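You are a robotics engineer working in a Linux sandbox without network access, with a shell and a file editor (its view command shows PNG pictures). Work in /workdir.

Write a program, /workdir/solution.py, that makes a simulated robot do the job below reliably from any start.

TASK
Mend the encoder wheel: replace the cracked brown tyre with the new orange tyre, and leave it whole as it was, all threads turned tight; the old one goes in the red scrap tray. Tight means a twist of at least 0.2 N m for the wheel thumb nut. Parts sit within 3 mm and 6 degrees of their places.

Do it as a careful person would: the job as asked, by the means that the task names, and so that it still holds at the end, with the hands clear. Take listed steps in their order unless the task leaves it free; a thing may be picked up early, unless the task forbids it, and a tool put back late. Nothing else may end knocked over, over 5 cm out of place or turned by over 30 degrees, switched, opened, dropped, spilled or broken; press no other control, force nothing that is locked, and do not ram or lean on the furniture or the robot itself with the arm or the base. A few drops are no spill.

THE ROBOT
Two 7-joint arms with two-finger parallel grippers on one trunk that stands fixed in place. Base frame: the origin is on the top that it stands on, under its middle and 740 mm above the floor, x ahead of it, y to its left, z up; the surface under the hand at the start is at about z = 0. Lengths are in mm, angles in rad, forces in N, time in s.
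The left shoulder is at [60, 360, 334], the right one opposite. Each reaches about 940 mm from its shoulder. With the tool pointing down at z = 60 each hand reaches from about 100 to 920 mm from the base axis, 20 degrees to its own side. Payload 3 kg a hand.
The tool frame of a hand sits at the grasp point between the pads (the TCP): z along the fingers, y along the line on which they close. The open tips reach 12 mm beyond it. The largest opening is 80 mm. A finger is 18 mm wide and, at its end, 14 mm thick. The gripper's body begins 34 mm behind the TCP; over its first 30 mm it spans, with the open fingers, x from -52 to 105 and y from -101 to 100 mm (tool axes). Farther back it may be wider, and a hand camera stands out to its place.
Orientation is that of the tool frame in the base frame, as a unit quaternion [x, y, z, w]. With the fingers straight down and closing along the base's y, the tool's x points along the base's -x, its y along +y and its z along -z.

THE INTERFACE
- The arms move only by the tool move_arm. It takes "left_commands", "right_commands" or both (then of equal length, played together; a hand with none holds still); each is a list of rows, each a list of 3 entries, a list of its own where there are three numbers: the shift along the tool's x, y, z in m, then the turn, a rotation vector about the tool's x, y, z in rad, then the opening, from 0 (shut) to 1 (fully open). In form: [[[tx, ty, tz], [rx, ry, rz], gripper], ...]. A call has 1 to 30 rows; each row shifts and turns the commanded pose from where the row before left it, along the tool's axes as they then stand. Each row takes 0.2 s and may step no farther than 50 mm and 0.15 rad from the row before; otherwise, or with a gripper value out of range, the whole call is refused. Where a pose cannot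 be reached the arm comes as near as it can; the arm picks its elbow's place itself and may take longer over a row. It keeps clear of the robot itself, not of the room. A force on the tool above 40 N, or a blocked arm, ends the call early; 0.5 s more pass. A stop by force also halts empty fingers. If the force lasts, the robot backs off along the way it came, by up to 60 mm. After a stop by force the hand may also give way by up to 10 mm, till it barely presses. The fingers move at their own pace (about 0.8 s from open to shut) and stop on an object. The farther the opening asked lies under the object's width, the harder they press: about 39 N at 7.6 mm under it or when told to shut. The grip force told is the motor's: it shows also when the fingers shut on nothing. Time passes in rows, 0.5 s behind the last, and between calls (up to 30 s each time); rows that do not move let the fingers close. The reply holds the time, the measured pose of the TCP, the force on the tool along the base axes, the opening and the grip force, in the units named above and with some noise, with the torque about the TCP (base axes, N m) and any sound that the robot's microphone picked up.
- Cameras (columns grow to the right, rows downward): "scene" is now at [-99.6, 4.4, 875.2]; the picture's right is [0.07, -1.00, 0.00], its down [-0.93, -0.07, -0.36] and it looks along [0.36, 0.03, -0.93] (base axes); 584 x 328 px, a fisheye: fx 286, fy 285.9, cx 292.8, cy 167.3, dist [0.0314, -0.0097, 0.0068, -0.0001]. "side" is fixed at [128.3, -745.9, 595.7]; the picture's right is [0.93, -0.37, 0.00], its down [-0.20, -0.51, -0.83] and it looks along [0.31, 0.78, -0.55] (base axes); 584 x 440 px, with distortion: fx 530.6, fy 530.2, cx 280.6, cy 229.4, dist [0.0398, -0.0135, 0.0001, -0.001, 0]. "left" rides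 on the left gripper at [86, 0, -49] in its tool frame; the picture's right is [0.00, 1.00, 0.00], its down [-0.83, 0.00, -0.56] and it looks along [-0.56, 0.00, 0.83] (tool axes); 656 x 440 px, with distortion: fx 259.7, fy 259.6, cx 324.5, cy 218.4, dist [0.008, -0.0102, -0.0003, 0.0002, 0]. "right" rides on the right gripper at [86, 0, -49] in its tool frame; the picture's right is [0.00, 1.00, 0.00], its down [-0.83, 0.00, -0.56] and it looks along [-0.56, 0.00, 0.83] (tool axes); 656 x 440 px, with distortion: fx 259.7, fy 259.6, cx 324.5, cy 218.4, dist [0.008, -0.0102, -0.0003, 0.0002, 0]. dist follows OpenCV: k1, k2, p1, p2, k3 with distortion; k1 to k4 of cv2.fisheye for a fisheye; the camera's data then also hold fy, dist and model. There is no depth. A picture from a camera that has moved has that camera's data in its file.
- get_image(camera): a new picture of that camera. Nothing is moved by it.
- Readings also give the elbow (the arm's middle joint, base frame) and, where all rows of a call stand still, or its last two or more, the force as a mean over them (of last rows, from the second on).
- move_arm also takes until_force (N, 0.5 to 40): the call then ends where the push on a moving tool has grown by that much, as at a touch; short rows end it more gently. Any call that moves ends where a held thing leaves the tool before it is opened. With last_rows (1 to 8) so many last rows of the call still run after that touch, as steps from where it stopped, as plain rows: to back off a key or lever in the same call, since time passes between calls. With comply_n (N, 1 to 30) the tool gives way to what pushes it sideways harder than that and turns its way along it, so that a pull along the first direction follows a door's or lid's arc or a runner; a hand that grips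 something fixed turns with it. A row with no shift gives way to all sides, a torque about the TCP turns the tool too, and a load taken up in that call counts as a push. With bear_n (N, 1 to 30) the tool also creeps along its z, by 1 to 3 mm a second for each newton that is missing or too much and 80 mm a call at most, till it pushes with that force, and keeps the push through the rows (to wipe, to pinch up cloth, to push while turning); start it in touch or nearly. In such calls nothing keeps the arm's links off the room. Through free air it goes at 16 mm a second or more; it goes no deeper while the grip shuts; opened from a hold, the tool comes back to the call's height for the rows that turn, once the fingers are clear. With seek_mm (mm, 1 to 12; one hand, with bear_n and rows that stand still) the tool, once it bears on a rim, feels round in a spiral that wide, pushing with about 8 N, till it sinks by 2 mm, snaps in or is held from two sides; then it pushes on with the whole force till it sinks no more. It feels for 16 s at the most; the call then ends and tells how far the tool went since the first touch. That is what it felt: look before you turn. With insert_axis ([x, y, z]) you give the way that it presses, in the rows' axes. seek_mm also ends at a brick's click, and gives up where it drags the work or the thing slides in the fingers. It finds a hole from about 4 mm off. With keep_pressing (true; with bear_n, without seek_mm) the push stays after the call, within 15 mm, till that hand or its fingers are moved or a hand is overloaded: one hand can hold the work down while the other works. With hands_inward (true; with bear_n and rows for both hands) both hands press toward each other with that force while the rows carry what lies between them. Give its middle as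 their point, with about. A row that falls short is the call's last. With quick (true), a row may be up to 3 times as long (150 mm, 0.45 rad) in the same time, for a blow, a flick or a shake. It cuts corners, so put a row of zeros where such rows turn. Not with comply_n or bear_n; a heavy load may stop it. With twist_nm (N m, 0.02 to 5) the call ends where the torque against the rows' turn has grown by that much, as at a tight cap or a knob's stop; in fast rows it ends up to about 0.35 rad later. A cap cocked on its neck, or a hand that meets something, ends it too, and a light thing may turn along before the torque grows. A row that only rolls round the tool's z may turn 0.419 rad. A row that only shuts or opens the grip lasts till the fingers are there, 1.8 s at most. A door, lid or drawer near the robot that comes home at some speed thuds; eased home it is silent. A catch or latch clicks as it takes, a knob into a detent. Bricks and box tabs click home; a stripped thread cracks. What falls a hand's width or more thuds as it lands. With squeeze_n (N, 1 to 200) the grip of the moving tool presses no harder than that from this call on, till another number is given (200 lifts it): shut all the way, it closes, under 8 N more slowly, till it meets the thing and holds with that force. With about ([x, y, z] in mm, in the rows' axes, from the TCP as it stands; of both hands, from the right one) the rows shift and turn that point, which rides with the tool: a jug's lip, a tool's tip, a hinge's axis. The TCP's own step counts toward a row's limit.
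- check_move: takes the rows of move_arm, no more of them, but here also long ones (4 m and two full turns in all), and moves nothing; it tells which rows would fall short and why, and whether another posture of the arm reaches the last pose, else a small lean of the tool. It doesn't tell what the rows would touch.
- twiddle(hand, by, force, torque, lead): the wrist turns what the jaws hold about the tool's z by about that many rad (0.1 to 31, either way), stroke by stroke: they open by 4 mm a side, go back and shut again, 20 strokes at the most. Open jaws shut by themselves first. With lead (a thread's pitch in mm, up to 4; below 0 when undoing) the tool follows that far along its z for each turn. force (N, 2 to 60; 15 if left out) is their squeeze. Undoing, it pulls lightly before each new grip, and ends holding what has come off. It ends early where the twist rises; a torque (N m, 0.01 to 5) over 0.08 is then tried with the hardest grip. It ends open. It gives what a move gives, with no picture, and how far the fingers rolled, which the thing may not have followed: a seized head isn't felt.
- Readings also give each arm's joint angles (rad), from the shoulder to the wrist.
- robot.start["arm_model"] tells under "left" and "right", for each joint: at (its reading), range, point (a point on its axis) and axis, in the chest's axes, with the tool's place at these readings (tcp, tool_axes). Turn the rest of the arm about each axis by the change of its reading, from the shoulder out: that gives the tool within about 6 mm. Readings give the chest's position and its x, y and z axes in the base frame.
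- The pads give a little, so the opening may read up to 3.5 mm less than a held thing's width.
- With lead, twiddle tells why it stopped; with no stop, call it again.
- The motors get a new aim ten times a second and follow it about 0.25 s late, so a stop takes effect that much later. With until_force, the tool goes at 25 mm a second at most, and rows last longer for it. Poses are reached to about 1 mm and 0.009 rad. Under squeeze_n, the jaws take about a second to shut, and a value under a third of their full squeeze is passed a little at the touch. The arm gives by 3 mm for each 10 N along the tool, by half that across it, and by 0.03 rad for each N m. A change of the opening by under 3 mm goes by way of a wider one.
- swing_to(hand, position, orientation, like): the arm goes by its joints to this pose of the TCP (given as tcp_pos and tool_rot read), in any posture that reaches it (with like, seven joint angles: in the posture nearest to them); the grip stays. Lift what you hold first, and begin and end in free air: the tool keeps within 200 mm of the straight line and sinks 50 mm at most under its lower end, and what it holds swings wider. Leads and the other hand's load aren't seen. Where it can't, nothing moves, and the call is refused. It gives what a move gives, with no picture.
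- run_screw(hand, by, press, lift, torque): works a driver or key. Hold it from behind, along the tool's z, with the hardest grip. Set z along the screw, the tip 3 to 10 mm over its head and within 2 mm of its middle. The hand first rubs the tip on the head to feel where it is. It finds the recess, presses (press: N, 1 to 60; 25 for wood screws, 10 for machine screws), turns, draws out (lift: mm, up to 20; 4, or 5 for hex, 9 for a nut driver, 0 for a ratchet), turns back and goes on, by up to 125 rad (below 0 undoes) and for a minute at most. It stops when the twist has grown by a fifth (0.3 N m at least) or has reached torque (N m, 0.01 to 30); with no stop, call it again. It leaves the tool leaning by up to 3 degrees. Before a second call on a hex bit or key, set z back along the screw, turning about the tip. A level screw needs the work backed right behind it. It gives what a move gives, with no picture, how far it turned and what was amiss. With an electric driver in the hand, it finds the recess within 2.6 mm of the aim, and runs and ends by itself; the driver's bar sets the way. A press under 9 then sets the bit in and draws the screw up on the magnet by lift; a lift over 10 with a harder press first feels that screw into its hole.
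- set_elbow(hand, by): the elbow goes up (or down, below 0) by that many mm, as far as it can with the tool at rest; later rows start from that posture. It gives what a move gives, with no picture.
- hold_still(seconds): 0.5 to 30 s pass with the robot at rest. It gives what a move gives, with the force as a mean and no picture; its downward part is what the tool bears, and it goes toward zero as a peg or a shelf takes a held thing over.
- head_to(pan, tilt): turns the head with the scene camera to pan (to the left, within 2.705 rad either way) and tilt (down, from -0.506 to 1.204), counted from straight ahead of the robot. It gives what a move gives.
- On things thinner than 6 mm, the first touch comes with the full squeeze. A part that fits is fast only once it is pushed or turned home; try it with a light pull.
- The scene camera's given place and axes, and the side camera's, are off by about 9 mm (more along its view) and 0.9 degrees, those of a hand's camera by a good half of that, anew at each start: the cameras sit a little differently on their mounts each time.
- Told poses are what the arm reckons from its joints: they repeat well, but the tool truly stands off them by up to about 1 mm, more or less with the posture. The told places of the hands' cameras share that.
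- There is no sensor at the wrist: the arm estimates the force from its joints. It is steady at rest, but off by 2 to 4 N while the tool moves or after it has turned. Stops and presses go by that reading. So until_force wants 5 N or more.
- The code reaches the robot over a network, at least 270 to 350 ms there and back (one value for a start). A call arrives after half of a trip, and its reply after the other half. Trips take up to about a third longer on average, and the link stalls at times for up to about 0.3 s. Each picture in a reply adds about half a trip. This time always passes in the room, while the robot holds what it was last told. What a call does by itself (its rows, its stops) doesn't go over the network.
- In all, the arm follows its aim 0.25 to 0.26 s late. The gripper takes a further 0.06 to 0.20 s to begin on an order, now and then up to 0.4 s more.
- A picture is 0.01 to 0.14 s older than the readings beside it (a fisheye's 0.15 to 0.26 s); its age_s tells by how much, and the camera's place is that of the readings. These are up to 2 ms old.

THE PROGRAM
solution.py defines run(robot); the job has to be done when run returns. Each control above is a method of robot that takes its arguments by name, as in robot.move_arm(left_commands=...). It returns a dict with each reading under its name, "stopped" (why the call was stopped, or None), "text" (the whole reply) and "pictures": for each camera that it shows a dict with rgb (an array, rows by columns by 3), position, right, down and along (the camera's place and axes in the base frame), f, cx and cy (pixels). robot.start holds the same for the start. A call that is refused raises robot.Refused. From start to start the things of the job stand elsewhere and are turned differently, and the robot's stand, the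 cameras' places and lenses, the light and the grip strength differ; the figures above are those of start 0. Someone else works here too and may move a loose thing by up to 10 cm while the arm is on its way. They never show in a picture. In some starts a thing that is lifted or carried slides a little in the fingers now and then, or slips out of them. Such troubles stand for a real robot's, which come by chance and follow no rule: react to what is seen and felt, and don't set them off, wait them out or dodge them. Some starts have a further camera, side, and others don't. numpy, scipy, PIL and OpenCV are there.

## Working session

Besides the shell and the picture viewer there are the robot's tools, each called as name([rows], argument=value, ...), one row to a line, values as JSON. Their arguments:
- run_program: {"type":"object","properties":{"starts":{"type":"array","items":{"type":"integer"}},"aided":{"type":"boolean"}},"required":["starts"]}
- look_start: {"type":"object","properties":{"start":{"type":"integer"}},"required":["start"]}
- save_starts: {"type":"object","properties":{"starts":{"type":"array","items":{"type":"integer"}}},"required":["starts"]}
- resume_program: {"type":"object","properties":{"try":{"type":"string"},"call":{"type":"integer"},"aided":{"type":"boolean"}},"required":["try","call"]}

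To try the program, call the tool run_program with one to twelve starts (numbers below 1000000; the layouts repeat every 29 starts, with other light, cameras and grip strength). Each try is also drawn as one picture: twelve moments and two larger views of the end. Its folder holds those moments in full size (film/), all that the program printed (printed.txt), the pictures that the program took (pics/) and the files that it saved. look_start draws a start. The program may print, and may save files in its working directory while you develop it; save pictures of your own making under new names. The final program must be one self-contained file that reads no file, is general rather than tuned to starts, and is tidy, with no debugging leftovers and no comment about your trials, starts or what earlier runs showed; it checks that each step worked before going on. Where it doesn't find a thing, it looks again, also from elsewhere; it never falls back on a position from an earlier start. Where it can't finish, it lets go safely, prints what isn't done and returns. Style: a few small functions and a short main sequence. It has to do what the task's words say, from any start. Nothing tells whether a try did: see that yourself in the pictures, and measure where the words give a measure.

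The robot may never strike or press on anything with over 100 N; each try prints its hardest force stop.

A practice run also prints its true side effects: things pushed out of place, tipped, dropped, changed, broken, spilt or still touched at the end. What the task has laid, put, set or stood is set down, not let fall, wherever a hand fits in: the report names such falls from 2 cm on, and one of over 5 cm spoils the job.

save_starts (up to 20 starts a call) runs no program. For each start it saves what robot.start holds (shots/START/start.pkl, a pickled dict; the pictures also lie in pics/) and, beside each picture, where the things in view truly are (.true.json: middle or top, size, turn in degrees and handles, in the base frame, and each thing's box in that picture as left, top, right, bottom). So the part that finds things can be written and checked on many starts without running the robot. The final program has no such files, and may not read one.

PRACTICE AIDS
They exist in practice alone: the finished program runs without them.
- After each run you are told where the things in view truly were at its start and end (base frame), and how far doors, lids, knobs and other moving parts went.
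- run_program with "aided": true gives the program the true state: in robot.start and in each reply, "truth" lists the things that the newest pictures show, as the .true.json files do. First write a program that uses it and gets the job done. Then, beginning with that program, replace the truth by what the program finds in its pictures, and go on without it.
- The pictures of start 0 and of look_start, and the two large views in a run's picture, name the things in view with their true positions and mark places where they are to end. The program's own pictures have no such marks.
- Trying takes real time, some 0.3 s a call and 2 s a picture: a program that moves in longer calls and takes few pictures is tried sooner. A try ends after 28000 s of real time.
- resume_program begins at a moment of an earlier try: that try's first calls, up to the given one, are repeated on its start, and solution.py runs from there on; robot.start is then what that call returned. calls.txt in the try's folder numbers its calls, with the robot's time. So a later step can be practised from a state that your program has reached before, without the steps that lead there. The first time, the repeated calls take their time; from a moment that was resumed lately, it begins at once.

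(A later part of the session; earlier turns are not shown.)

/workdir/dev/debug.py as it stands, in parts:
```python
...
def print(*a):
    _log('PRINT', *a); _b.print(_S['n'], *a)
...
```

run_program(starts=[300,301,302,303,304,305,306,307,308,309,310,311])

```text
start 300: the program ran to its end; ended at 642 s after 386 calls; force stops 0; side effects: none; picture: runs/035_start300/film.png
truly, at the start (base frame, mm): new orange tyre middle [188.0, -20.0, 8.0], turned 154.0 degrees; blue side plate middle [270.0, 0.0, 91.0], turned -90.0 degrees; wheel thumb nut middle [270.0, 0.0, 105.0], turned -90.0 degrees; cracked brown tyre middle [270.0, 0.0, 76.0], turned -90.0 degrees; scrap top [320.0, -235.0, 4.0], turned -90.0 degrees; leaflet middle [576.0, 88.0, 133.0], turned -91.0 degrees; smooth black tyre middle [385.0, 200.0, 8.0], turned -90.0 degrees; red scrap tray middle [320.0, -235.0, 14.0], turned -90.0 degrees; core tube middle [365.0, -515.0, 26.0], turned -90.0 degrees
truly, at the end (base frame, mm): new orange tyre middle [270.0, 0.0, 76.0], turned 137.0 degrees; blue side plate middle [270.0, 0.0, 91.0], turned -33.0 degrees; wheel thumb nut middle [270.0, 0.0, 105.0], turned -149.0 degrees; cracked brown tyre middle [320.0, -235.0, 12.0], turned -90.0 degrees; scrap top [320.0, -235.0, 4.0], turned -90.0 degrees; red scrap tray middle [320.0, -235.0, 14.0], turned -90.0 degrees; plunger needle middle [295.0, -510.0, 29.0], turned -90.0 degrees; core tube middle [365.0, -515.0, 26.0], turned -90.0 degrees; small blue seal middle [222.0, -495.0, 4.0], turned -90.0 degrees; plunger needle middle [295.0, -555.0, 29.0], turned -90.0 degrees; needle holder middle [295.0, -555.0, 14.0], turned -90.0 degrees; core tube middle [361.0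, -575.0, 26.0], turned -90.0 degrees; small blue seal middle [226.0, -555.0, 4.0], turned -90.0 degrees
The wheel has its new tyre, the nut is tight, and the old tyre is in the tray.

start 301: the program ran to its end; ended at 787 s after 451 calls; force stops 1, the hardest at 40 N; side effects: none; picture: runs/035_start301/film.png
truly, at the start (base frame, mm): new orange tyre middle [164.0, 201.0, 8.0], turned -107.0 degrees; blue side plate middle [270.0, -50.0, 91.0], turned -90.0 degrees; wheel thumb nut middle [270.0, -50.0, 105.0], turned -90.0 degrees; cracked brown tyre middle [270.0, -50.0, 76.0], turned -90.0 degrees; scrap top [320.0, -285.0, 4.0], turned -90.0 degrees; leaflet middle [548.0, -127.0, 133.0], turned -100.0 degrees; core tube middle [365.0, -565.0, 26.0], turned -90.0 degrees; red scrap tray middle [320.0, -285.0, 14.0], turned -90.0 degrees; smooth black tyre middle [385.0, 150.0, 8.0], turned -90.0 degrees; plunger needle middle [295.0, -560.0, 29.0], turned -90.0 degrees; core tube middle [361.0, -625.0, 26.0], turned -90.0 degrees; plunger needle middle [295.0, -605.0, 29.0], turned -90.0 degrees
truly, at the end (base frame, mm): new orange tyre middle [270.0, -50.0, 76.0], turned 163.0 degrees; blue side plate middle [270.0, -50.0, 91.0], turned -92.0 degrees; wheel thumb nut middle [270.0, -50.0, 105.0], turned -59.0 degrees; cracked brown tyre middle [319.0, -285.0, 12.0], turned -90.0 degrees; scrap top [320.0, -286.0, 4.0], turned -90.0 degrees; red scrap tray middle [320.0, -286.0, 14.0], turned -90.0 degrees; leaflet middle [548.0, -127.0, 133.0], turned -100.0 degrees; plunger needle middle [295.0, -560.0, 29.0], turned -90.0 degrees; core tube middle [365.0, -565.0, 26.0], turned -90.0 degrees; small blue seal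 middle [222.0, -545.0, 4.0], turned -90.0 degrees; plunger needle middle [295.0, -605.0, 29.0], turned -90.0 degrees; needle holder middle [295.0, -605.0, 14.0], turned -90.0 degrees; core tube middle [361.0, -625.0, 26.0], turned -90.0 degrees; small blue seal middle [226.0, -605.0, 4.0], turned -90.0 degrees
The wheel has its new tyre, the nut is tight, and the old tyre is in the tray.

start 302: the program ran to its end; ended at 764 s after 433 calls; force stops 0; side effects: none; picture: runs/035_start302/film.png
truly, at the start (base frame, mm): new orange tyre middle [313.0, -77.0, 8.0], turned 122.0 degrees; blue side plate middle [220.0, 0.0, 91.0], turned -90.0 degrees; wheel thumb nut middle [220.0, 0.0, 105.0], turned -90.0 degrees; cracked brown tyre middle [220.0, 0.0, 76.0], turned -90.0 degrees; scrap top [270.0, -235.0, 4.0], turned -90.0 degrees; leaflet middle [500.0, -58.0, 133.0], turned -89.0 degrees; red scrap tray middle [270.0, -235.0, 14.0], turned -90.0 degrees; core tube middle [315.0, -515.0, 26.0], turned -90.0 degrees; plunger needle middle [245.0, -510.0, 29.0], turned -90.0 degrees; plunger needle middle [245.0, -555.0, 29.0], turned -90.0 degrees; core tube middle [311.0, -575.0, 26.0], turned -90.0 degrees; smooth black tyre middle [335.0, 200.0, 8.0], turned -90.0 degrees; needle holder middle [245.0, -555.0, 14.0], turned -90.0 degrees; plunger needle middle [245.0, -600.0, 29.0], turned -90.0 degrees; small blue seal middle [172.0, -495.0, 4.0], turned -90.0 degrees; core tube middle [315.0, -635.0, 26.0], turned -90.0 degrees
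truly, at the end (base frame, mm): new orange tyre middle [220.0, 0.0, 76.0], turned -14.0 degrees; blue side plate middle [220.0, 0.0, 91.0], turned -32.0 degrees; wheel thumb nut middle [220.0, 0.0, 105.0], turned -144.0 degrees; cracked brown tyre middle [268.0, -234.0, 12.0], turned -90.0 degrees; scrap top [270.0, -235.0, 4.0], turned -90.0 degrees; red scrap tray middle [270.0, -235.0, 14.0], turned -90.0 degrees; leaflet middle [500.0, -58.0, 133.0], turned -89.0 degrees; plunger needle middle [245.0, -510.0, 29.0], turned -90.0 degrees; core tube middle [315.0, -515.0, 26.0], turned -90.0 degrees; small blue seal middle [172.0, -495.0, 4.0], turned -90.0 degrees; plunger needle middle [245.0, -555.0, 29.0], turned -90.0 degrees; needle holder middle [245.0, -555.0, 14.0], turned -90.0 degrees; core tube middle [311.0, -575.0, 26.0], turned -90.0 degrees; small blue seal middle [176.0, -555.0, 4.0], turned -90.0 degrees
The wheel has its new tyre, the nut is tight, and the old tyre is in the tray.

start 303: the program ran to its end; ended at 746 s after 420 calls; force stops 0; side effects: none; picture: runs/035_start303/film.png
truly, at the start (base frame, mm): new orange tyre middle [141.0, 90.0, 8.0], turned 16.0 degrees; blue side plate middle [270.0, 50.0, 91.0], turned -90.0 degrees; wheel thumb nut middle [270.0, 50.0, 105.0], turned -90.0 degrees; cracked brown tyre middle [270.0, 50.0, 76.0], turned -90.0 degrees; scrap top [320.0, -185.0, 4.0], turned -90.0 degrees; leaflet middle [547.0, 117.0, 133.0], turned -87.0 degrees; smooth black tyre middle [385.0, 250.0, 8.0], turned -90.0 degrees; red scrap tray middle [320.0, -185.0, 14.0], turned -90.0 degrees; core tube middle [365.0, -465.0, 26.0], turned -90.0 degrees; plunger needle middle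 [295.0, -460.0, 29.0], turned -90.0 degrees; core tube middle [361.0, -525.0, 26.0], turned -90.0 degrees
truly, at the end (base frame, mm): new orange tyre middle [270.0, 50.0, 76.0], turned 14.0 degrees; blue side plate middle [270.0, 50.0, 91.0], turned 162.0 degrees; wheel thumb nut middle [270.0, 50.0, 105.0], turned 48.0 degrees; cracked brown tyre middle [319.0, -185.0, 12.0], turned -90.0 degrees; scrap top [320.0, -185.0, 4.0], turned -90.0 degrees; red scrap tray middle [320.0, -185.0, 14.0], turned -90.0 degrees; plunger needle middle [295.0, -460.0, 29.0], turned -90.0 degrees; core tube middle [365.0, -465.0, 26.0], turned -90.0 degrees; small blue seal middle [222.0, -445.0, 4.0], turned -90.0 degrees; plunger needle middle [295.0, -505.0, 29.0], turned -90.0 degrees; needle holder middle [295.0, -505.0, 14.0], turned -90.0 degrees; leaflet middle [547.0, 117.0, 133.0], turned -87.0 degrees; core tube middle [361.0, -525.0, 26.0], turned -90.0 degrees; small blue seal middle [226.0, -505.0, 4.0], turned -90.0 degrees
The wheel has its new tyre, the nut is tight, and the old tyre is in the tray.

start 304: the program ran to its end; ended at 799 s after 448 calls; force stops 0; side effects: none; picture: runs/035_start304/film.png
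truly, at the start (base frame, mm): new orange tyre middle [178.0, 125.0, 8.0], turned -176.0 degrees; blue side plate middle [270.0, 0.0, 91.0], turned -90.0 degrees; wheel thumb nut middle [270.0, 0.0, 105.0], turned -90.0 degrees; cracked brown tyre middle [270.0, 0.0, 76.0], turned -90.0 degrees; scrap top [320.0, -235.0, 4.0], turned -90.0 degrees; leaflet middle [539.0, -88.0, 133.0], turned -101.0 degrees; red scrap tray middle [320.0, -235.0, 14.0], turned -90.0 degrees; core tube middle [365.0, -515.0, 26.0], turned -90.0 degrees; core tube middle [361.0, -575.0, 26.0], turned -90.0 degrees
truly, at the end (base frame, mm): new orange tyre middle [270.0, 0.0, 76.0], turned -162.0 degrees; blue side plate middle [270.0, 0.0, 91.0], turned -137.0 degrees; wheel thumb nut middle [270.0, 0.0, 105.0], turned -36.0 degrees; cracked brown tyre middle [318.0, -236.0, 12.0], turned -90.0 degrees; scrap top [320.0, -235.0, 4.0], turned -90.0 degrees; red scrap tray middle [320.0, -235.0, 14.0], turned -90.0 degrees; leaflet middle [539.0, -88.0, 133.0], turned -101.0 degrees; core tube middle [365.0, -515.0, 26.0], turned -90.0 degrees; needle holder middle [295.0, -555.0, 14.0], turned -90.0 degrees; core tube middle [361.0, -575.0, 26.0], turned -90.0 degrees; small blue seal middle [226.0, -555.0, 4.0], turned -90.0 degrees; plunger needle middle [295.0, -600.0, 29.0], turned -90.0 degrees
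Trouble: the side plate slipped out of the fingers
Trouble: the side plate has moved
Trouble: the side plate slipped out of the fingers
The wheel has its new tyre, the nut is tight, and the old tyre is in the tray.

start 305: the program ran to its end; ended at 736 s after 413 calls; force stops 0; side effects: none; picture: runs/035_start305/film.png
truly, at the start (base frame, mm): new orange tyre middle [116.0, 125.0, 8.0], turned -54.0 degrees; blue side plate middle [270.0, 50.0, 91.0], turned -90.0 degrees; wheel thumb nut middle [270.0, 50.0, 105.0], turned -90.0 degrees; cracked brown tyre middle [270.0, 50.0, 76.0], turned -90.0 degrees; scrap top [320.0, -185.0, 4.0], turned -90.0 degrees; leaflet middle [562.0, 18.0, 133.0], turned -96.0 degrees; red scrap tray middle [320.0, -185.0, 14.0], turned -90.0 degrees; smooth black tyre middle [385.0, 250.0, 8.0], turned -90.0 degrees
truly, at the end (base frame, mm): new orange tyre middle [270.0, 50.0, 76.0], turned -55.0 degrees; blue side plate middle [270.0, 50.0, 91.0], turned -78.0 degrees; wheel thumb nut middle [270.0, 50.0, 105.0], turned 66.0 degrees; cracked brown tyre middle [319.0, -185.0, 12.0], turned -90.0 degrees; scrap top [320.0, -185.0, 4.0], turned -90.0 degrees; red scrap tray middle [320.0, -185.0, 14.0], turned -90.0 degrees; leaflet middle [562.0, 18.0, 133.0], turned -96.0 degrees; plunger needle middle [295.0, -460.0, 29.0], turned -90.0 degrees; core tube middle [365.0, -465.0, 26.0], turned -90.0 degrees; small blue seal middle [222.0, -445.0, 4.0], turned -90.0 degrees; plunger needle middle [295.0, -505.0, 29.0], turned -90.0 degrees; needle holder middle [295.0, -505.0, 14.0], turned -90.0 degrees; core tube middle [361.0, -525.0, 26.0], turned -90.0 degrees; small blue seal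 middle [226.0, -505.0, 4.0], turned -90.0 degrees
The wheel has its new tyre, the nut is tight, and the old tyre is in the tray.

start 306: the program ran to its end; ended at 712 s after 395 calls; force stops 0; side effects: none; picture: runs/035_start306/film.png
truly, at the start (base frame, mm): new orange tyre middle [229.0, 274.0, 8.0], turned 115.0 degrees; blue side plate middle [270.0, 50.0, 91.0], turned -90.0 degrees; wheel thumb nut middle [270.0, 50.0, 105.0], turned -90.0 degrees; cracked brown tyre middle [270.0, 50.0, 76.0], turned -90.0 degrees; scrap top [320.0, -185.0, 4.0], turned -90.0 degrees; leaflet middle [579.0, -32.0, 133.0], turned -92.0 degrees; smooth black tyre middle [385.0, 250.0, 8.0], turned -90.0 degrees
truly, at the end (base frame, mm): new orange tyre middle [270.0, 50.0, 76.0], turned -36.0 degrees; blue side plate middle [269.0, 50.0, 91.0], turned 163.0 degrees; wheel thumb nut middle [270.0, 50.0, 105.0], turned 66.0 degrees; cracked brown tyre middle [320.0, -184.0, 12.0], turned -90.0 degrees; scrap top [320.0, -185.0, 4.0], turned -90.0 degrees; red scrap tray middle [320.0, -185.0, 14.0], turned -90.0 degrees; leaflet middle [579.0, -32.0, 133.0], turned -92.0 degrees; plunger needle middle [295.0, -460.0, 29.0], turned -90.0 degrees; core tube middle [365.0, -465.0, 26.0], turned -90.0 degrees; small blue seal middle [222.0, -445.0, 4.0], turned -90.0 degrees; plunger needle middle [295.0, -505.0, 29.0], turned -90.0 degrees; needle holder middle [295.0, -505.0, 14.0], turned -90.0 degrees; core tube middle [361.0, -525.0, 26.0], turned -90.0 degrees; small blue seal middle [226.0, -505.0, 4.0], turned -90.0 degrees
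The wheel has its new tyre, the nut is tight, and the old tyre is in the tray.

start 307: the program ran to its end; ended at 1148 s after 668 calls; force stops 0; side effects: none; picture: runs/035_start307/film.png
truly, at the start (base frame, mm): new orange tyre middle [135.0, 250.0, 8.0], turned -122.0 degrees; blue side plate middle [270.0, -50.0, 91.0], turned -90.0 degrees; wheel thumb nut middle [270.0, -50.0, 105.0], turned -90.0 degrees; cracked brown tyre middle [270.0, -50.0, 76.0], turned -90.0 degrees; scrap top [320.0, -285.0, 4.0], turned -90.0 degrees; leaflet middle [573.0, 20.0, 133.0], turned -93.0 degrees; red scrap tray middle [320.0, -285.0, 14.0], turned -90.0 degrees; smooth black tyre middle [385.0, 150.0, 8.0], turned -90.0 degrees; core tube middle [365.0, -565.0, 26.0], turned -90.0 degrees
truly, at the end (base frame, mm): new orange tyre middle [270.0, -50.0, 76.0], turned 15.0 degrees; blue side plate middle [270.0, -50.0, 91.0], turned 175.0 degrees; wheel thumb nut middle [270.0, -50.0, 105.0], turned -97.0 degrees; cracked brown tyre middle [319.0, -286.0, 12.0], turned -90.0 degrees; scrap top [320.0, -286.0, 4.0], turned -90.0 degrees; red scrap tray middle [320.0, -286.0, 14.0], turned -90.0 degrees; core tube middle [365.0, -565.0, 26.0], turned -90.0 degrees; small blue seal middle [222.0, -545.0, 4.0], turned -90.0 degrees; plunger needle middle [295.0, -605.0, 29.0], turned -90.0 degrees; needle holder middle [295.0, -605.0, 14.0], turned -90.0 degrees; core tube middle [361.0, -625.0, 26.0], turned -90.0 degrees; small blue seal middle [226.0, -605.0, 4.0], turned -90.0 degrees; plunger needle middle [295.0, -650.0, 29.0], turned -90.0 degrees
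Trouble: the new tyre is held aslant
Trouble: the side plate has moved
Trouble: the thumb nut slipped out of the fingers
Trouble: the thumb nut slipped out of the fingers
Trouble: the thumb nut slipped out of the fingers
Trouble: the thumb nut is held aslant
Trouble: the thumb nut slipped out of the fingers
The wheel has its new tyre, the nut is tight, and the old tyre is in the tray.

start 308: the program ran to its end; ended at 796 s after 447 calls; force stops 0; side effects: none; picture: runs/035_start308/film.png
truly, at the start (base frame, mm): new orange tyre middle [115.0, 123.0, 8.0], turned 105.0 degrees; blue side plate middle [220.0, 50.0, 91.0], turned -90.0 degrees; wheel thumb nut middle [220.0, 50.0, 105.0], turned -90.0 degrees; cracked brown tyre middle [220.0, 50.0, 76.0], turned -90.0 degrees; scrap top [270.0, -185.0, 4.0], turned -90.0 degrees; leaflet middle [520.0, 107.0, 133.0], turned -87.0 degrees; red scrap tray middle [270.0, -185.0, 14.0], turned -90.0 degrees; smooth black tyre middle [335.0, 250.0, 8.0], turned -90.0 degrees
truly, at the end (base frame, mm): new orange tyre middle [220.0, 50.0, 76.0], turned -77.0 degrees; blue side plate middle [220.0, 50.0, 91.0], turned -93.0 degrees; wheel thumb nut middle [220.0, 50.0, 105.0], turned -89.0 degrees; cracked brown tyre middle [267.0, -185.0, 12.0], turned -90.0 degrees; scrap top [270.0, -185.0, 4.0], turned -90.0 degrees; red scrap tray middle [270.0, -185.0, 14.0], turned -90.0 degrees; plunger needle middle [245.0, -460.0, 29.0], turned -90.0 degrees; core tube middle [315.0, -465.0, 26.0], turned -90.0 degrees; small blue seal middle [172.0, -445.0, 4.0], turned -90.0 degrees; plunger needle middle [245.0, -505.0, 29.0], turned -90.0 degrees; needle holder middle [245.0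, -505.0, 14.0], turned -90.0 degrees; leaflet middle [520.0, 107.0, 133.0], turned -87.0 degrees; core tube middle [311.0, -525.0, 26.0], turned -90.0 degrees; small blue seal middle [176.0, -505.0, 4.0], turned -90.0 degrees; plunger needle middle [245.0, -550.0, 29.0], turned -90.0 degrees
The wheel has its new tyre, the nut is tight, and the old tyre is in the tray.

start 309: the program ran to its end; ended at 724 s after 413 calls; force stops 0; side effects: none; picture: runs/035_start309/film.png
truly, at the start (base frame, mm): new orange tyre middle [151.0, 177.0, 8.0], turned 123.0 degrees; blue side plate middle [270.0, 50.0, 91.0], turned -90.0 degrees; wheel thumb nut middle [270.0, 50.0, 105.0], turned -90.0 degrees; cracked brown tyre middle [270.0, 50.0, 76.0], turned -90.0 degrees; scrap top [320.0, -185.0, 4.0], turned -90.0 degrees; leaflet middle [529.0, 59.0, 133.0], turned -90.0 degrees; smooth black tyre middle [385.0, 250.0, 8.0], turned -90.0 degrees; red scrap tray middle [320.0, -185.0, 14.0], turned -90.0 degrees
truly, at the end (base frame, mm): new orange tyre middle [270.0, 50.0, 76.0], turned 13.0 degrees; blue side plate middle [270.0, 50.0, 91.0], turned 163.0 degrees; wheel thumb nut middle [270.0, 50.0, 105.0], turned -159.0 degrees; cracked brown tyre middle [319.0, -185.0, 12.0], turned -90.0 degrees; scrap top [320.0, -185.0, 4.0], turned -90.0 degrees; red scrap tray middle [320.0, -185.0, 14.0], turned -90.0 degrees; plunger needle middle [295.0, -460.0, 29.0], turned -90.0 degrees; leaflet middle [529.0, 59.0, 133.0], turned -90.0 degrees; core tube middle [365.0, -465.0, 26.0], turned -90.0 degrees; small blue seal middle [222.0, -445.0, 4.0], turned -90.0 degrees; plunger needle middle [295.0, -505.0, 29.0], turned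 -90.0 degrees; needle holder middle [295.0, -505.0, 14.0], turned -90.0 degrees; core tube middle [361.0, -525.0, 26.0], turned -90.0 degrees; small blue seal middle [226.0, -505.0, 4.0], turned -90.0 degrees; plunger needle middle [295.0, -550.0, 29.0], turned -90.0 degrees
Trouble: the fingers met something on their way to the new tyre
Trouble: the thumb nut has moved
The wheel has its new tyre, the nut is tight, and the old tyre is in the tray.

start 310: the program ran to its end; ended at 771 s after 432 calls; force stops 0; side effects: none; picture: runs/035_start310/film.png
truly, at the start (base frame, mm): new orange tyre middle [149.0, 135.0, 8.0], turned 106.0 degrees; blue side plate middle [270.0, 0.0, 91.0], turned -90.0 degrees; wheel thumb nut middle [270.0, 0.0, 105.0], turned -90.0 degrees; cracked brown tyre middle [270.0, 0.0, 76.0], turned -90.0 degrees; scrap top [320.0, -235.0, 4.0], turned -90.0 degrees; leaflet middle [561.0, -14.0, 133.0], turned -96.0 degrees; smooth black tyre middle [385.0, 200.0, 8.0], turned -90.0 degrees; red scrap tray middle [320.0, -235.0, 14.0], turned -90.0 degrees; core tube middle [365.0, -515.0, 26.0], turned -90.0 degrees
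truly, at the end (base frame, mm): new orange tyre middle [270.0, 0.0, 76.0], turned 14.0 degrees; blue side plate middle [270.0, 0.0, 91.0], turned -63.0 degrees; wheel thumb nut middle [270.0, 0.0, 105.0], turned -113.0 degrees; cracked brown tyre middle [319.0, -235.0, 12.0], turned -90.0 degrees; scrap top [320.0, -236.0, 4.0], turned -90.0 degrees; red scrap tray middle [320.0, -236.0, 14.0], turned -90.0 degrees; leaflet middle [561.0, -14.0, 133.0], turned -96.0 degrees; core tube middle [365.0, -515.0, 26.0], turned -90.0 degrees; needle holder middle [295.0, -555.0, 14.0], turned -90.0 degrees; core tube middle [361.0, -575.0, 26.0], turned -90.0 degrees; small blue seal middle [226.0, -555.0, 4.0], turned -90.0 degrees
The wheel has its new tyre, the nut is tight, and the old tyre is in the tray.

start 311: the program ran to its end; ended at 696 s after 405 calls; force stops 0; side effects: none; picture: runs/035_start311/film.png
truly, at the start (base frame, mm): new orange tyre middle [218.0, 201.0, 8.0], turned 46.0 degrees; blue side plate middle [270.0, 50.0, 91.0], turned -90.0 degrees; wheel thumb nut middle [270.0, 50.0, 105.0], turned -90.0 degrees; cracked brown tyre middle [270.0, 50.0, 76.0], turned -90.0 degrees; scrap top [320.0, -185.0, 4.0], turned -90.0 degrees; leaflet middle [534.0, 15.0, 133.0], turned -91.0 degrees; smooth black tyre middle [385.0, 250.0, 8.0], turned -90.0 degrees
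truly, at the end (base frame, mm): new orange tyre middle [270.0, 50.0, 76.0], turned -50.0 degrees; blue side plate middle [270.0, 50.0, 91.0], turned 163.0 degrees; wheel thumb nut middle [270.0, 50.0, 105.0], turned -35.0 degrees; cracked brown tyre middle [319.0, -185.0, 12.0], turned -90.0 degrees; scrap top [320.0, -185.0, 4.0], turned -90.0 degrees; red scrap tray middle [320.0, -185.0, 14.0], turned -90.0 degrees; leaflet middle [534.0, 15.0, 133.0], turned -91.0 degrees; plunger needle middle [295.0, -460.0, 29.0], turned -90.0 degrees; core tube middle [365.0, -465.0, 26.0], turned -90.0 degrees; small blue seal middle [222.0, -445.0, 4.0], turned -90.0 degrees; plunger needle middle [295.0, -505.0, 29.0], turned -90.0 degrees; needle holder middle [295.0, -505.0, 14.0], turned -90.0 degrees; core tube middle [361.0, -525.0, 26.0], turned -90.0 degrees; small blue seal middle [226.0, -505.0, 4.0], turned -90.0 degrees
Trouble: the new tyre has moved
The wheel has its new tyre, the nut is tight, and the old tyre is in the tray.
```

```bash
cd /workdir && ls runs/035_start301 && grep -n -i -E "stop|force" runs/035_start301/calls.txt | cut -c1-260 | head -40; head -5 runs/035_start301/calls.txt | cut -c1-260
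```

```text
calls.txt
film
film.png
pics
printed.txt
solution.py
1 0.2 s check_move
2 0.6 s check_move
3 2.4 s move_arm
4 5.4 s move_arm
5 9.8 s move_arm
```

View /workdir/runs/035_start301/film.png

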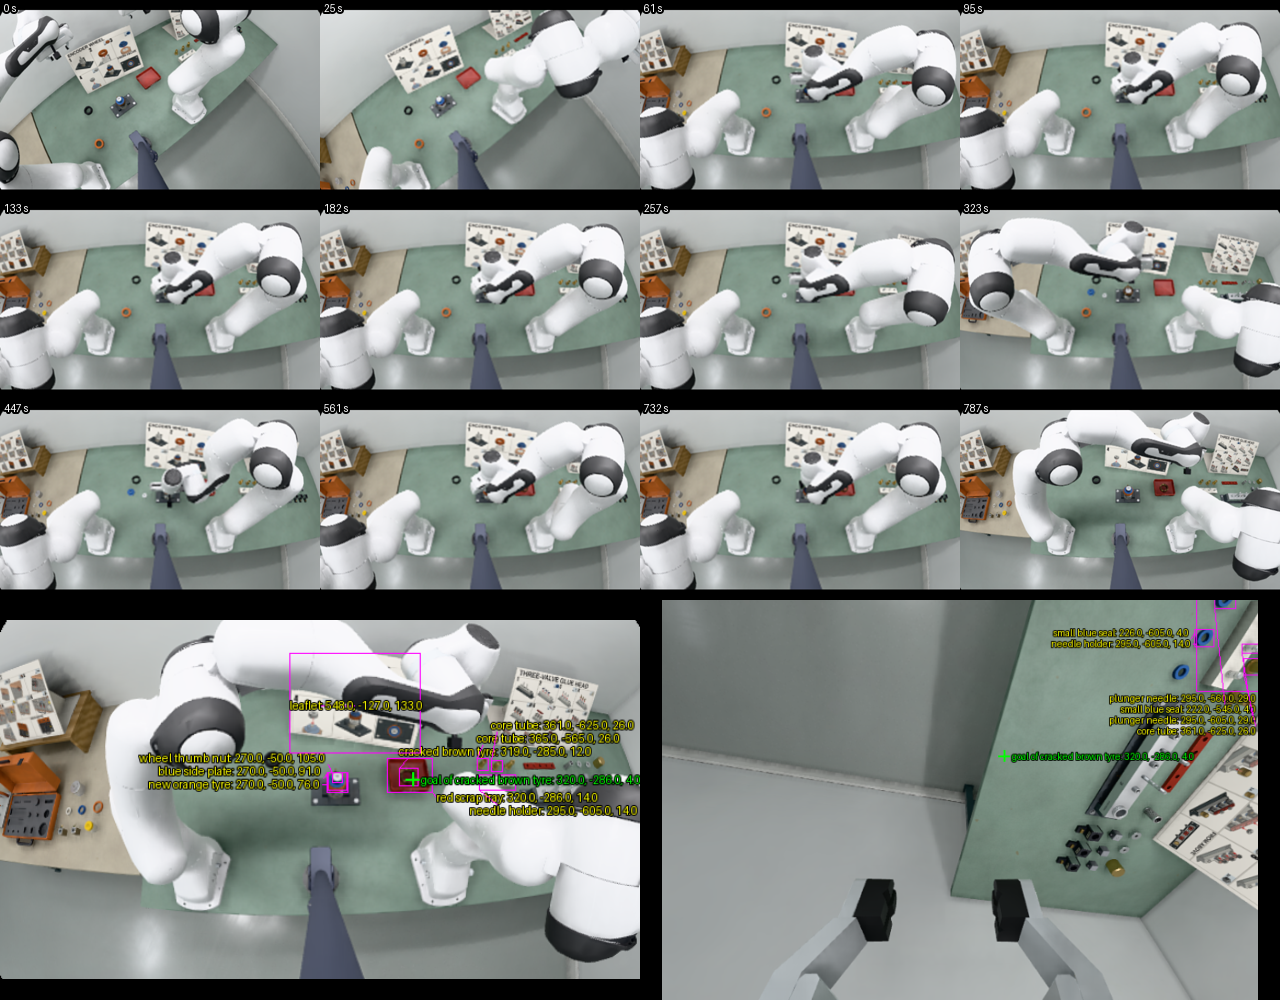

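```bash
cd /workdir && cp solution.py dev/final_035.py && for s in 301 302; do echo == $s; awk '{d=$2-p; p=$2; printf "%s:%s:%.1f ", $1, substr($4,1,3), d} END{print ""}' runs/035_start$s/calls.txt | fold -w 220 | tail -9; done; cat dev/debug.py; cat dev/tw.py
```

```text
== 301
:mov:1.4 304:mov:1.0 305:mov:1.7 306:mov:1.7 307:mov:1.2 308:mov:1.1 309:che:0.5 310:get:0.3 311:che:2.5 312:che:0.3 313:mov:1.9 314:get:0.3 315:che:3.1 316:mov:1.4 317:che:0.4 318:mov:2.2 319:mov:1.4 320:get:0.4 321:mov
:2.7 322:get:0.3 323:mov:2.7 324:mov:1.5 325:mov:2.0 326:mov:2.9 327:che:0.4 328:mov:2.2 329:get:0.3 330:mov:2.7 331:get:0.4 332:mov:1.7 333:get:0.3 334:mov:3.1 335:mov:1.1 336:mov:1.7 337:mov:1.6 338:mov:1.3 339:mov:2.7
 340:get:0.3 341:mov:1.6 342:mov:1.9 343:mov:4.6 344:mov:1.3 345:mov:2.8 346:get:0.4 347:mov:1.3 348:mov:1.8 349:mov:4.8 350:mov:1.2 351:mov:3.0 352:get:0.3 353:mov:1.3 354:mov:1.9 355:mov:4.6 356:mov:1.6 357:mov:2.9 358
:get:0.3 359:mov:1.3 360:mov:1.8 361:mov:5.4 362:mov:2.0 363:mov:3.0 364:get:0.3 365:mov:1.3 366:mov:1.8 367:mov:5.4 368:mov:1.9 369:mov:2.9 370:get:0.3 371:mov:1.3 372:mov:1.9 373:mov:4.6 374:mov:1.8 375:mov:2.8 376:get
:0.4 377:mov:1.3 378:mov:1.8 379:mov:5.4 380:mov:2.5 381:mov:2.8 382:get:0.3 383:mov:1.4 384:mov:1.6 385:mov:5.6 386:mov:2.2 387:mov:2.8 388:get:0.4 389:mov:1.3 390:mov:2.0 391:mov:4.7 392:mov:1.6 393:mov:2.8 394:get:0.4
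 395:mov:1.3 396:mov:1.8 397:mov:4.6 398:mov:1.3 399:mov:2.8 400:get:0.3 401:mov:1.3 402:mov:1.9 403:mov:2.6 404:mov:1.3 405:mov:1.8 406:get:0.3 407:mov:1.3 408:mov:1.9 409:mov:4.6 410:mov:1.2 411:mov:2.8 412:get:0.4 413
:mov:1.3 414:mov:1.8 415:mov:4.7 416:mov:1.2 417:mov:2.9 418:get:0.3 419:mov:1.3 420:mov:1.9 421:mov:5.3 422:mov:1.5 423:mov:1.8 424:get:0.3 425:mov:1.3 426:mov:1.8 427:mov:1.5 428:mov:1.3 429:mov:1.2 430:che:0.4 431:che
:0.3 432:mov:6.2 433:get:0.4 434:che:2.2 435:che:0.3 436:mov:3.3 437:mov:1.0 438:mov:5.6 439:mov:3.9 440:mov:1.8 441:mov:3.8 442:mov:1.8 443:swi:2.6 444:che:0.4 445:che:0.3 446:mov:3.7 447:mov:3.1 448:get:0.4 449:che:1.1
 450:get:0.3 451:mov:2.3 
== 302
285:mov:1.6 286:mov:1.2 287:mov:1.1 288:che:0.4 289:get:0.3 290:che:2.5 291:che:0.3 292:mov:3.0 293:mov:5.1 294:mov:3.5 295:mov:1.1 296:mov:4.4 297:mov:1.0 298:swi:2.5 299:che:0.4 300:che:0.3 301:mov:2.8 302:mov:3.2 303:
get:0.3 304:che:3.6 305:mov:1.4 306:che:0.3 307:mov:1.4 308:mov:1.4 309:get:0.3 310:mov:3.0 311:get:0.3 312:mov:2.7 313:mov:1.4 314:mov:2.0 315:mov:2.8 316:che:0.3 317:mov:2.0 318:get:0.3 319:mov:2.7 320:get:0.3 321:mov:
3.4 322:mov:1.0 323:mov:1.3 324:mov:1.6 325:mov:1.2 326:mov:2.8 327:get:0.3 328:mov:1.5 329:mov:2.0 330:mov:5.3 331:mov:2.0 332:mov:2.8 333:get:0.3 334:mov:1.3 335:mov:2.0 336:mov:5.3 337:mov:2.0 338:mov:2.8 339:get:0.3 
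340:mov:1.3 341:mov:2.0 342:mov:5.4 343:mov:2.2 344:mov:2.8 345:get:0.3 346:mov:1.3 347:mov:2.1 348:mov:4.6 349:mov:1.2 350:mov:2.8 351:get:0.3 352:mov:1.4 353:mov:2.0 354:mov:4.6 355:mov:1.4 356:mov:2.9 357:get:0.2 358:
mov:1.3 359:mov:2.2 360:mov:4.6 361:mov:1.9 362:mov:2.8 363:get:0.3 364:mov:1.3 365:mov:2.0 366:mov:4.7 367:mov:1.2 368:mov:2.8 369:get:0.4 370:mov:1.3 371:mov:2.0 372:mov:5.4 373:mov:2.0 374:mov:2.8 375:get:0.3 376:mov:
1.3 377:mov:1.8 378:mov:5.4 379:mov:1.9 380:mov:2.8 381:get:0.4 382:mov:1.2 383:mov:2.1 384:mov:4.7 385:mov:1.2 386:mov:2.9 387:get:0.4 388:mov:1.3 389:mov:1.7 390:mov:4.7 391:mov:1.2 392:mov:2.8 393:get:0.3 394:mov:1.3 
395:mov:2.0 396:mov:4.7 397:mov:1.4 398:mov:2.8 399:get:0.3 400:mov:1.2 401:mov:1.6 402:mov:4.8 403:mov:1.6 404:mov:1.9 405:get:0.3 406:mov:1.2 407:mov:1.3 408:mov:1.1 409:mov:1.2 410:mov:1.2 411:che:0.3 412:che:0.3 413:
mov:3.2 414:mov:6.9 415:mov:1.0 416:mov:4.4 417:mov:1.7 418:mov:3.7 419:mov:1.0 420:swi:3.0 421:che:0.4 422:che:0.3 423:mov:2.0 424:mov:3.0 425:mov:1.0 426:get:0.3 427:che:2.3 428:che:0.3 429:mov:2.4 430:get:0.4 431:che:
1.1 432:get:0.3 433:mov:2.0 


# ================= development logging =================
import pickle as _pk, time as _time, traceback as _tb, sys as _sys
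np.set_printoptions(suppress=True, precision=2, linewidth=200)
_N = {'thumb nut':'wheel thumb nut','side plate':'blue side plate','old tyre':'cracked brown tyre','new tyre':'new orange tyre'}
_S = {'truth': [], 'n': 0, 'clock': 0, 'fits': []}
_LOG = open('log.txt', 'w')
def _log(*a):
    _LOG.write('%d %.0f ' % (_S['n'], _S['clock']) + ' '.join(str(x) for x in a) + '\n'); _LOG.flush()
import builtins as _b
def print(*a):
    _log('PRINT', *a); _b.print(_S['n'], *a)
class _R:
    def __init__(s, r): s.r = r; s.start = r.start; s.Refused = r.Refused
    def __getattr__(s, k):
        f = getattr(s.r, k)
        def g(**a):
            _S['n'] += 1
            rep = f(**a)
            _S['clock'] = rep.get('clock', _S['clock'])
            if k == 'get_image':
                _S['truth'] = rep.get('truth') or []; _S['pic'] = _S['n']
                for p in rep['pictures'].values(): p['_n'] = _S['n']; p['_cam'] = a['camera']; p['_truth'] = _S['truth']
                _log('pic', a['camera'])
            elif k == 'check_move':
                if 'every row' not in rep['text']: _log(k, rep['text'][:130])
            else:
                side = a.get('hand') or ('left' if 'left_commands' in a else 'right')
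                R = Rotation.from_quat(rep[side + '_tool_rot'])
                extra = [l for l in rep['text'].split('\n') if not l.startswith(('left', 'right', 'chest', 'head', 'clock', 'mean'))]
                _log(k, side[0], len(a.get(side + '_commands', [])), {x: y for x, y in a.items() if 'comm' not in x and x != 'hand'} or '', rep[side + '_tcp_pos'], 'yaw %.2f' % heading(R), R.apply(UP)[:2], 'w', rep[side + '_gripper_width'], 'g', rep[side + '_grip_force'], 'F', rep[side + '_contact_force'], 'Tz', rep[side + '_torque'][2], 'j', np.array(rep[side + '_joint angles']).round(1), *extra)
            return rep
        return g
_fit_part = fit_part
def fit_part(views, part, guess, *a, **k):
    lie, q = _fit_part(views, part, guess, *a, **k)
    v = views[-1] if isinstance(views, list) else views
    t = [t for t in v.picture['_truth'] if t['name'] == _N[part.name]]
    who = _sys._getframe(1).f_code.co_name + '<' + _sys._getframe(2).f_code.co_name
    _log('FIT', who, part.name, lie.centre, np.degrees(np.arcsin(lie.axis[:2])).round(), 'up' if lie.axis[2] > 0 else 'DOWN', 'q %.2f' % q, *(('TRUE', t[0]['centre'], t[0]['tilt'], t[0]['yaw'], 'err', (lie.centre - t[0]['centre']).round(1)) if t else ()))
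    _S['fits'].append(dict(n=v.picture['_n'], cam=v.picture['_cam'], origin=v.origin, axes=v.axes, part=part.name, who=who, guess=tuple(guess), args=a, lie=tuple(lie), q=q, truth=t and t[0]))
    return lie, q
_fit_mount = fit_mount
def fit_mount(views, wheel, **k):
    r = _fit_mount(views, wheel, **k)
    _log('MOUNT', [v.picture['_n'] for v in views], wheel.origin, *((r[0][:3], r[0][3:] * 1000, r[1].origin, heading(r[1].turn), [len(find_bolts(v, r[1], 2)) for v in views], np.std(np.concatenate([bolt_misses(v, r[1], find_bolts(v, r[1], 2)) for v in views]))) if r else ('FAILED',)))
    _S.setdefault('mounts', []).append(dict(n=[v.picture['_n'] for v in views], cam=views[0].picture['_cam'], mount=r and r[0], wheel=r and r[1].origin, yaw=r and heading(r[1].turn)))
    return r
_wheel_in = wheel_in
def wheel_in(view, wheel):
    r = _wheel_in(view, wheel); _log('AXIS', r); return r
_find_tray = find_tray
def find_tray(view):
    r = _find_tray(view); _log('TRAY', r and (r.origin, heading(r.turn)), [(t['centre'], t['yaw']) for t in view.picture['_truth'] if t['name'] == 'red scrap tray']); return r
_best_pose = best_pose
def best_pose(hand, choices, opening, points):
    t = _time.process_time(); r = _best_pose(hand, choices, opening, points)
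    _log('POSE', _sys._getframe(1).f_code.co_name, hand.side, r.origin, 'yaw %.2f' % heading(r.turn), r.turn.apply(UP), 'clear %.0f strain %.0f cpu %.1f' % (clearance(r, opening, points), hand.strain(r), _time.process_time() - t)); return r
def _wrap(name):
    f = getattr(Job, name)
    def g(self, *a, **k):
        _log('>>>', name, *[x.name for x in a if isinstance(x, Part)]); return f(self, *a, **k)
    setattr(Job, name, g)
for _k in [k for k in vars(Job) if not k.startswith('_') and k not in ('seat', 'over_wheel', 'use', 'other_hand', 'seated', 'off_wheel', 'nut_gap', 'lookouts', 'wind_back', 'obstacles', 'in_the_open')]: _wrap(_k)
_run = run
def run(robot):
    try:
        _run(_R(robot))
    except Exception:
        print(_tb.format_exc())
    _pk.dump({k: _S.get(k) for k in ('fits', 'mounts')}, open('fits.pkl', 'wb'))
import sys,re,os
for run in sys.argv[1:]:
    T=open(f'{run}/log.txt').read()
    if '>>> screw_on' not in T: continue
    L=T.split('>>> screw_on')[-1].split('\n')
    out=[];gap=None;py=None;pt=None;tot=0
    for l in L:
        if 'nut_gap' in l: gap=float(re.search(r'\[(.*?)\]',l).group(1).split()[2])-105.5
        m=re.search(r'yaw (\S+) .* g (\S+) F.* Tz (\S+)',l)
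        if m and 'move_arm' in l:
            y,g,t=map(float,m.groups())
            if 'twist_nm' in l:
                a=(py-y+0.3)%6.283-0.3; tot+=a; side=l.split()[3]
                out.append('%.1f%s%.2f%s'%(gap,':' if g<25 else '#',a,'!' if 'stopped' in l else ''))
            py,pt=y,t
    print(os.path.basename(run),side,'total %.1f'%tot,' '.join(out[-int(os.environ.get('N',99)):]))
```

```bash
cd /workdir && cat > solution.py <<'E'
def run(robot):
    print(robot.start["text"])
    print(robot.start.get("stopped"))
    robot.get_image(camera="right")
E
```

```text
(no output)
```

resume_program(try="035_start301", call=403)

```text
start 301: the program ran to its end; ended at 695 s after 1 calls; force stops 1, the hardest at 40 N; side effects: et nut is still touched; picture: runs/036_start301/film.png
truly, at the start (base frame, mm): new orange tyre middle [164.0, 201.0, 8.0], turned -107.0 degrees; blue side plate middle [270.0, -50.0, 91.0], turned -90.0 degrees; wheel thumb nut middle [270.0, -50.0, 105.0], turned -90.0 degrees; cracked brown tyre middle [270.0, -50.0, 76.0], turned -90.0 degrees; scrap top [320.0, -285.0, 4.0], turned -90.0 degrees; leaflet middle [548.0, -127.0, 133.0], turned -100.0 degrees; core tube middle [365.0, -565.0, 26.0], turned -90.0 degrees; red scrap tray middle [320.0, -285.0, 14.0], turned -90.0 degrees; smooth black tyre middle [385.0, 150.0, 8.0], turned -90.0 degrees; plunger needle middle [295.0, -560.0, 29.0], turned -90.0 degrees; core tube middle [361.0, -625.0, 26.0], turned -90.0 degrees; plunger needle middle [295.0, -605.0, 29.0], turned -90.0 degrees
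truly, at the end (base frame, mm): new orange tyre middle [270.0, -50.0, 76.0], turned 164.0 degrees; blue side plate middle [270.0, -50.0, 91.0], turned -90.0 degrees; wheel thumb nut middle [270.0, -50.0, 105.0], turned -39.0 degrees; cracked brown tyre middle [319.0, -285.0, 12.0], turned -90.0 degrees; scrap top [320.0, -286.0, 4.0], turned -90.0 degrees; smooth black tyre middle [385.0, 150.0, 8.0], turned -90.0 degrees; red scrap tray middle [320.0, -286.0, 14.0], turned -90.0 degrees; leaflet middle [548.0, -127.0, 133.0], turned -100.0 degrees
clock: 694.3
left_tcp_pos: [-209.2, 780.6, 480.0]
left_tool_rot: [-0.643, 0.766, -0.001, 0.001]
left_contact_force: [3.7, 2.4, 1.9]
left_torque: [-0.32, 0.8, -0.27]
left_gripper_width: 65.1
left_grip_force: 0.0
left_joint angles: [-0.595, -0.733, -1.107, 1.864, -0.641, 1.642, -0.23]
left_elbow: [-134.0, 318.0, 594.0]
right_tcp_pos: [270.5, -49.9, 112.4]
right_tool_rot: [0.851, -0.525, -0.001, -0.001]
right_contact_force: [1.1, -0.3, 2.0]
right_torque: [0.1, 0.11, -0.08]
right_gripper_width: 26.4
right_grip_force: 19.7
right_joint angles: [0.552, -0.019, 0.429, 2.808, 0.026, 0.351, -1.082]
right_elbow: [101.0, -295.2, 651.0]
right joints allow a turn about the tool's z of: [3.142, -2.443]
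chest position: [-0.0, -0.2, 333.9]
chest axes: [[1.0, 0.0, 0.0], [0.0, 1.0, 0.0], [0.0, 0.0, 1.0]]
head pan, tilt: [-0.002, 1.201]
stops so far: 1, the hardest at 40 N
stopped in row 10 (right hand): the force on the tool passed its limit at 40 N (the readings are from after the stop); the commanded pose is now the measured one
stopped in row 10 (right hand): the force on the tool passed its limit at 40 N (the readings are from after the stop); the commanded pose is now the measured one
```

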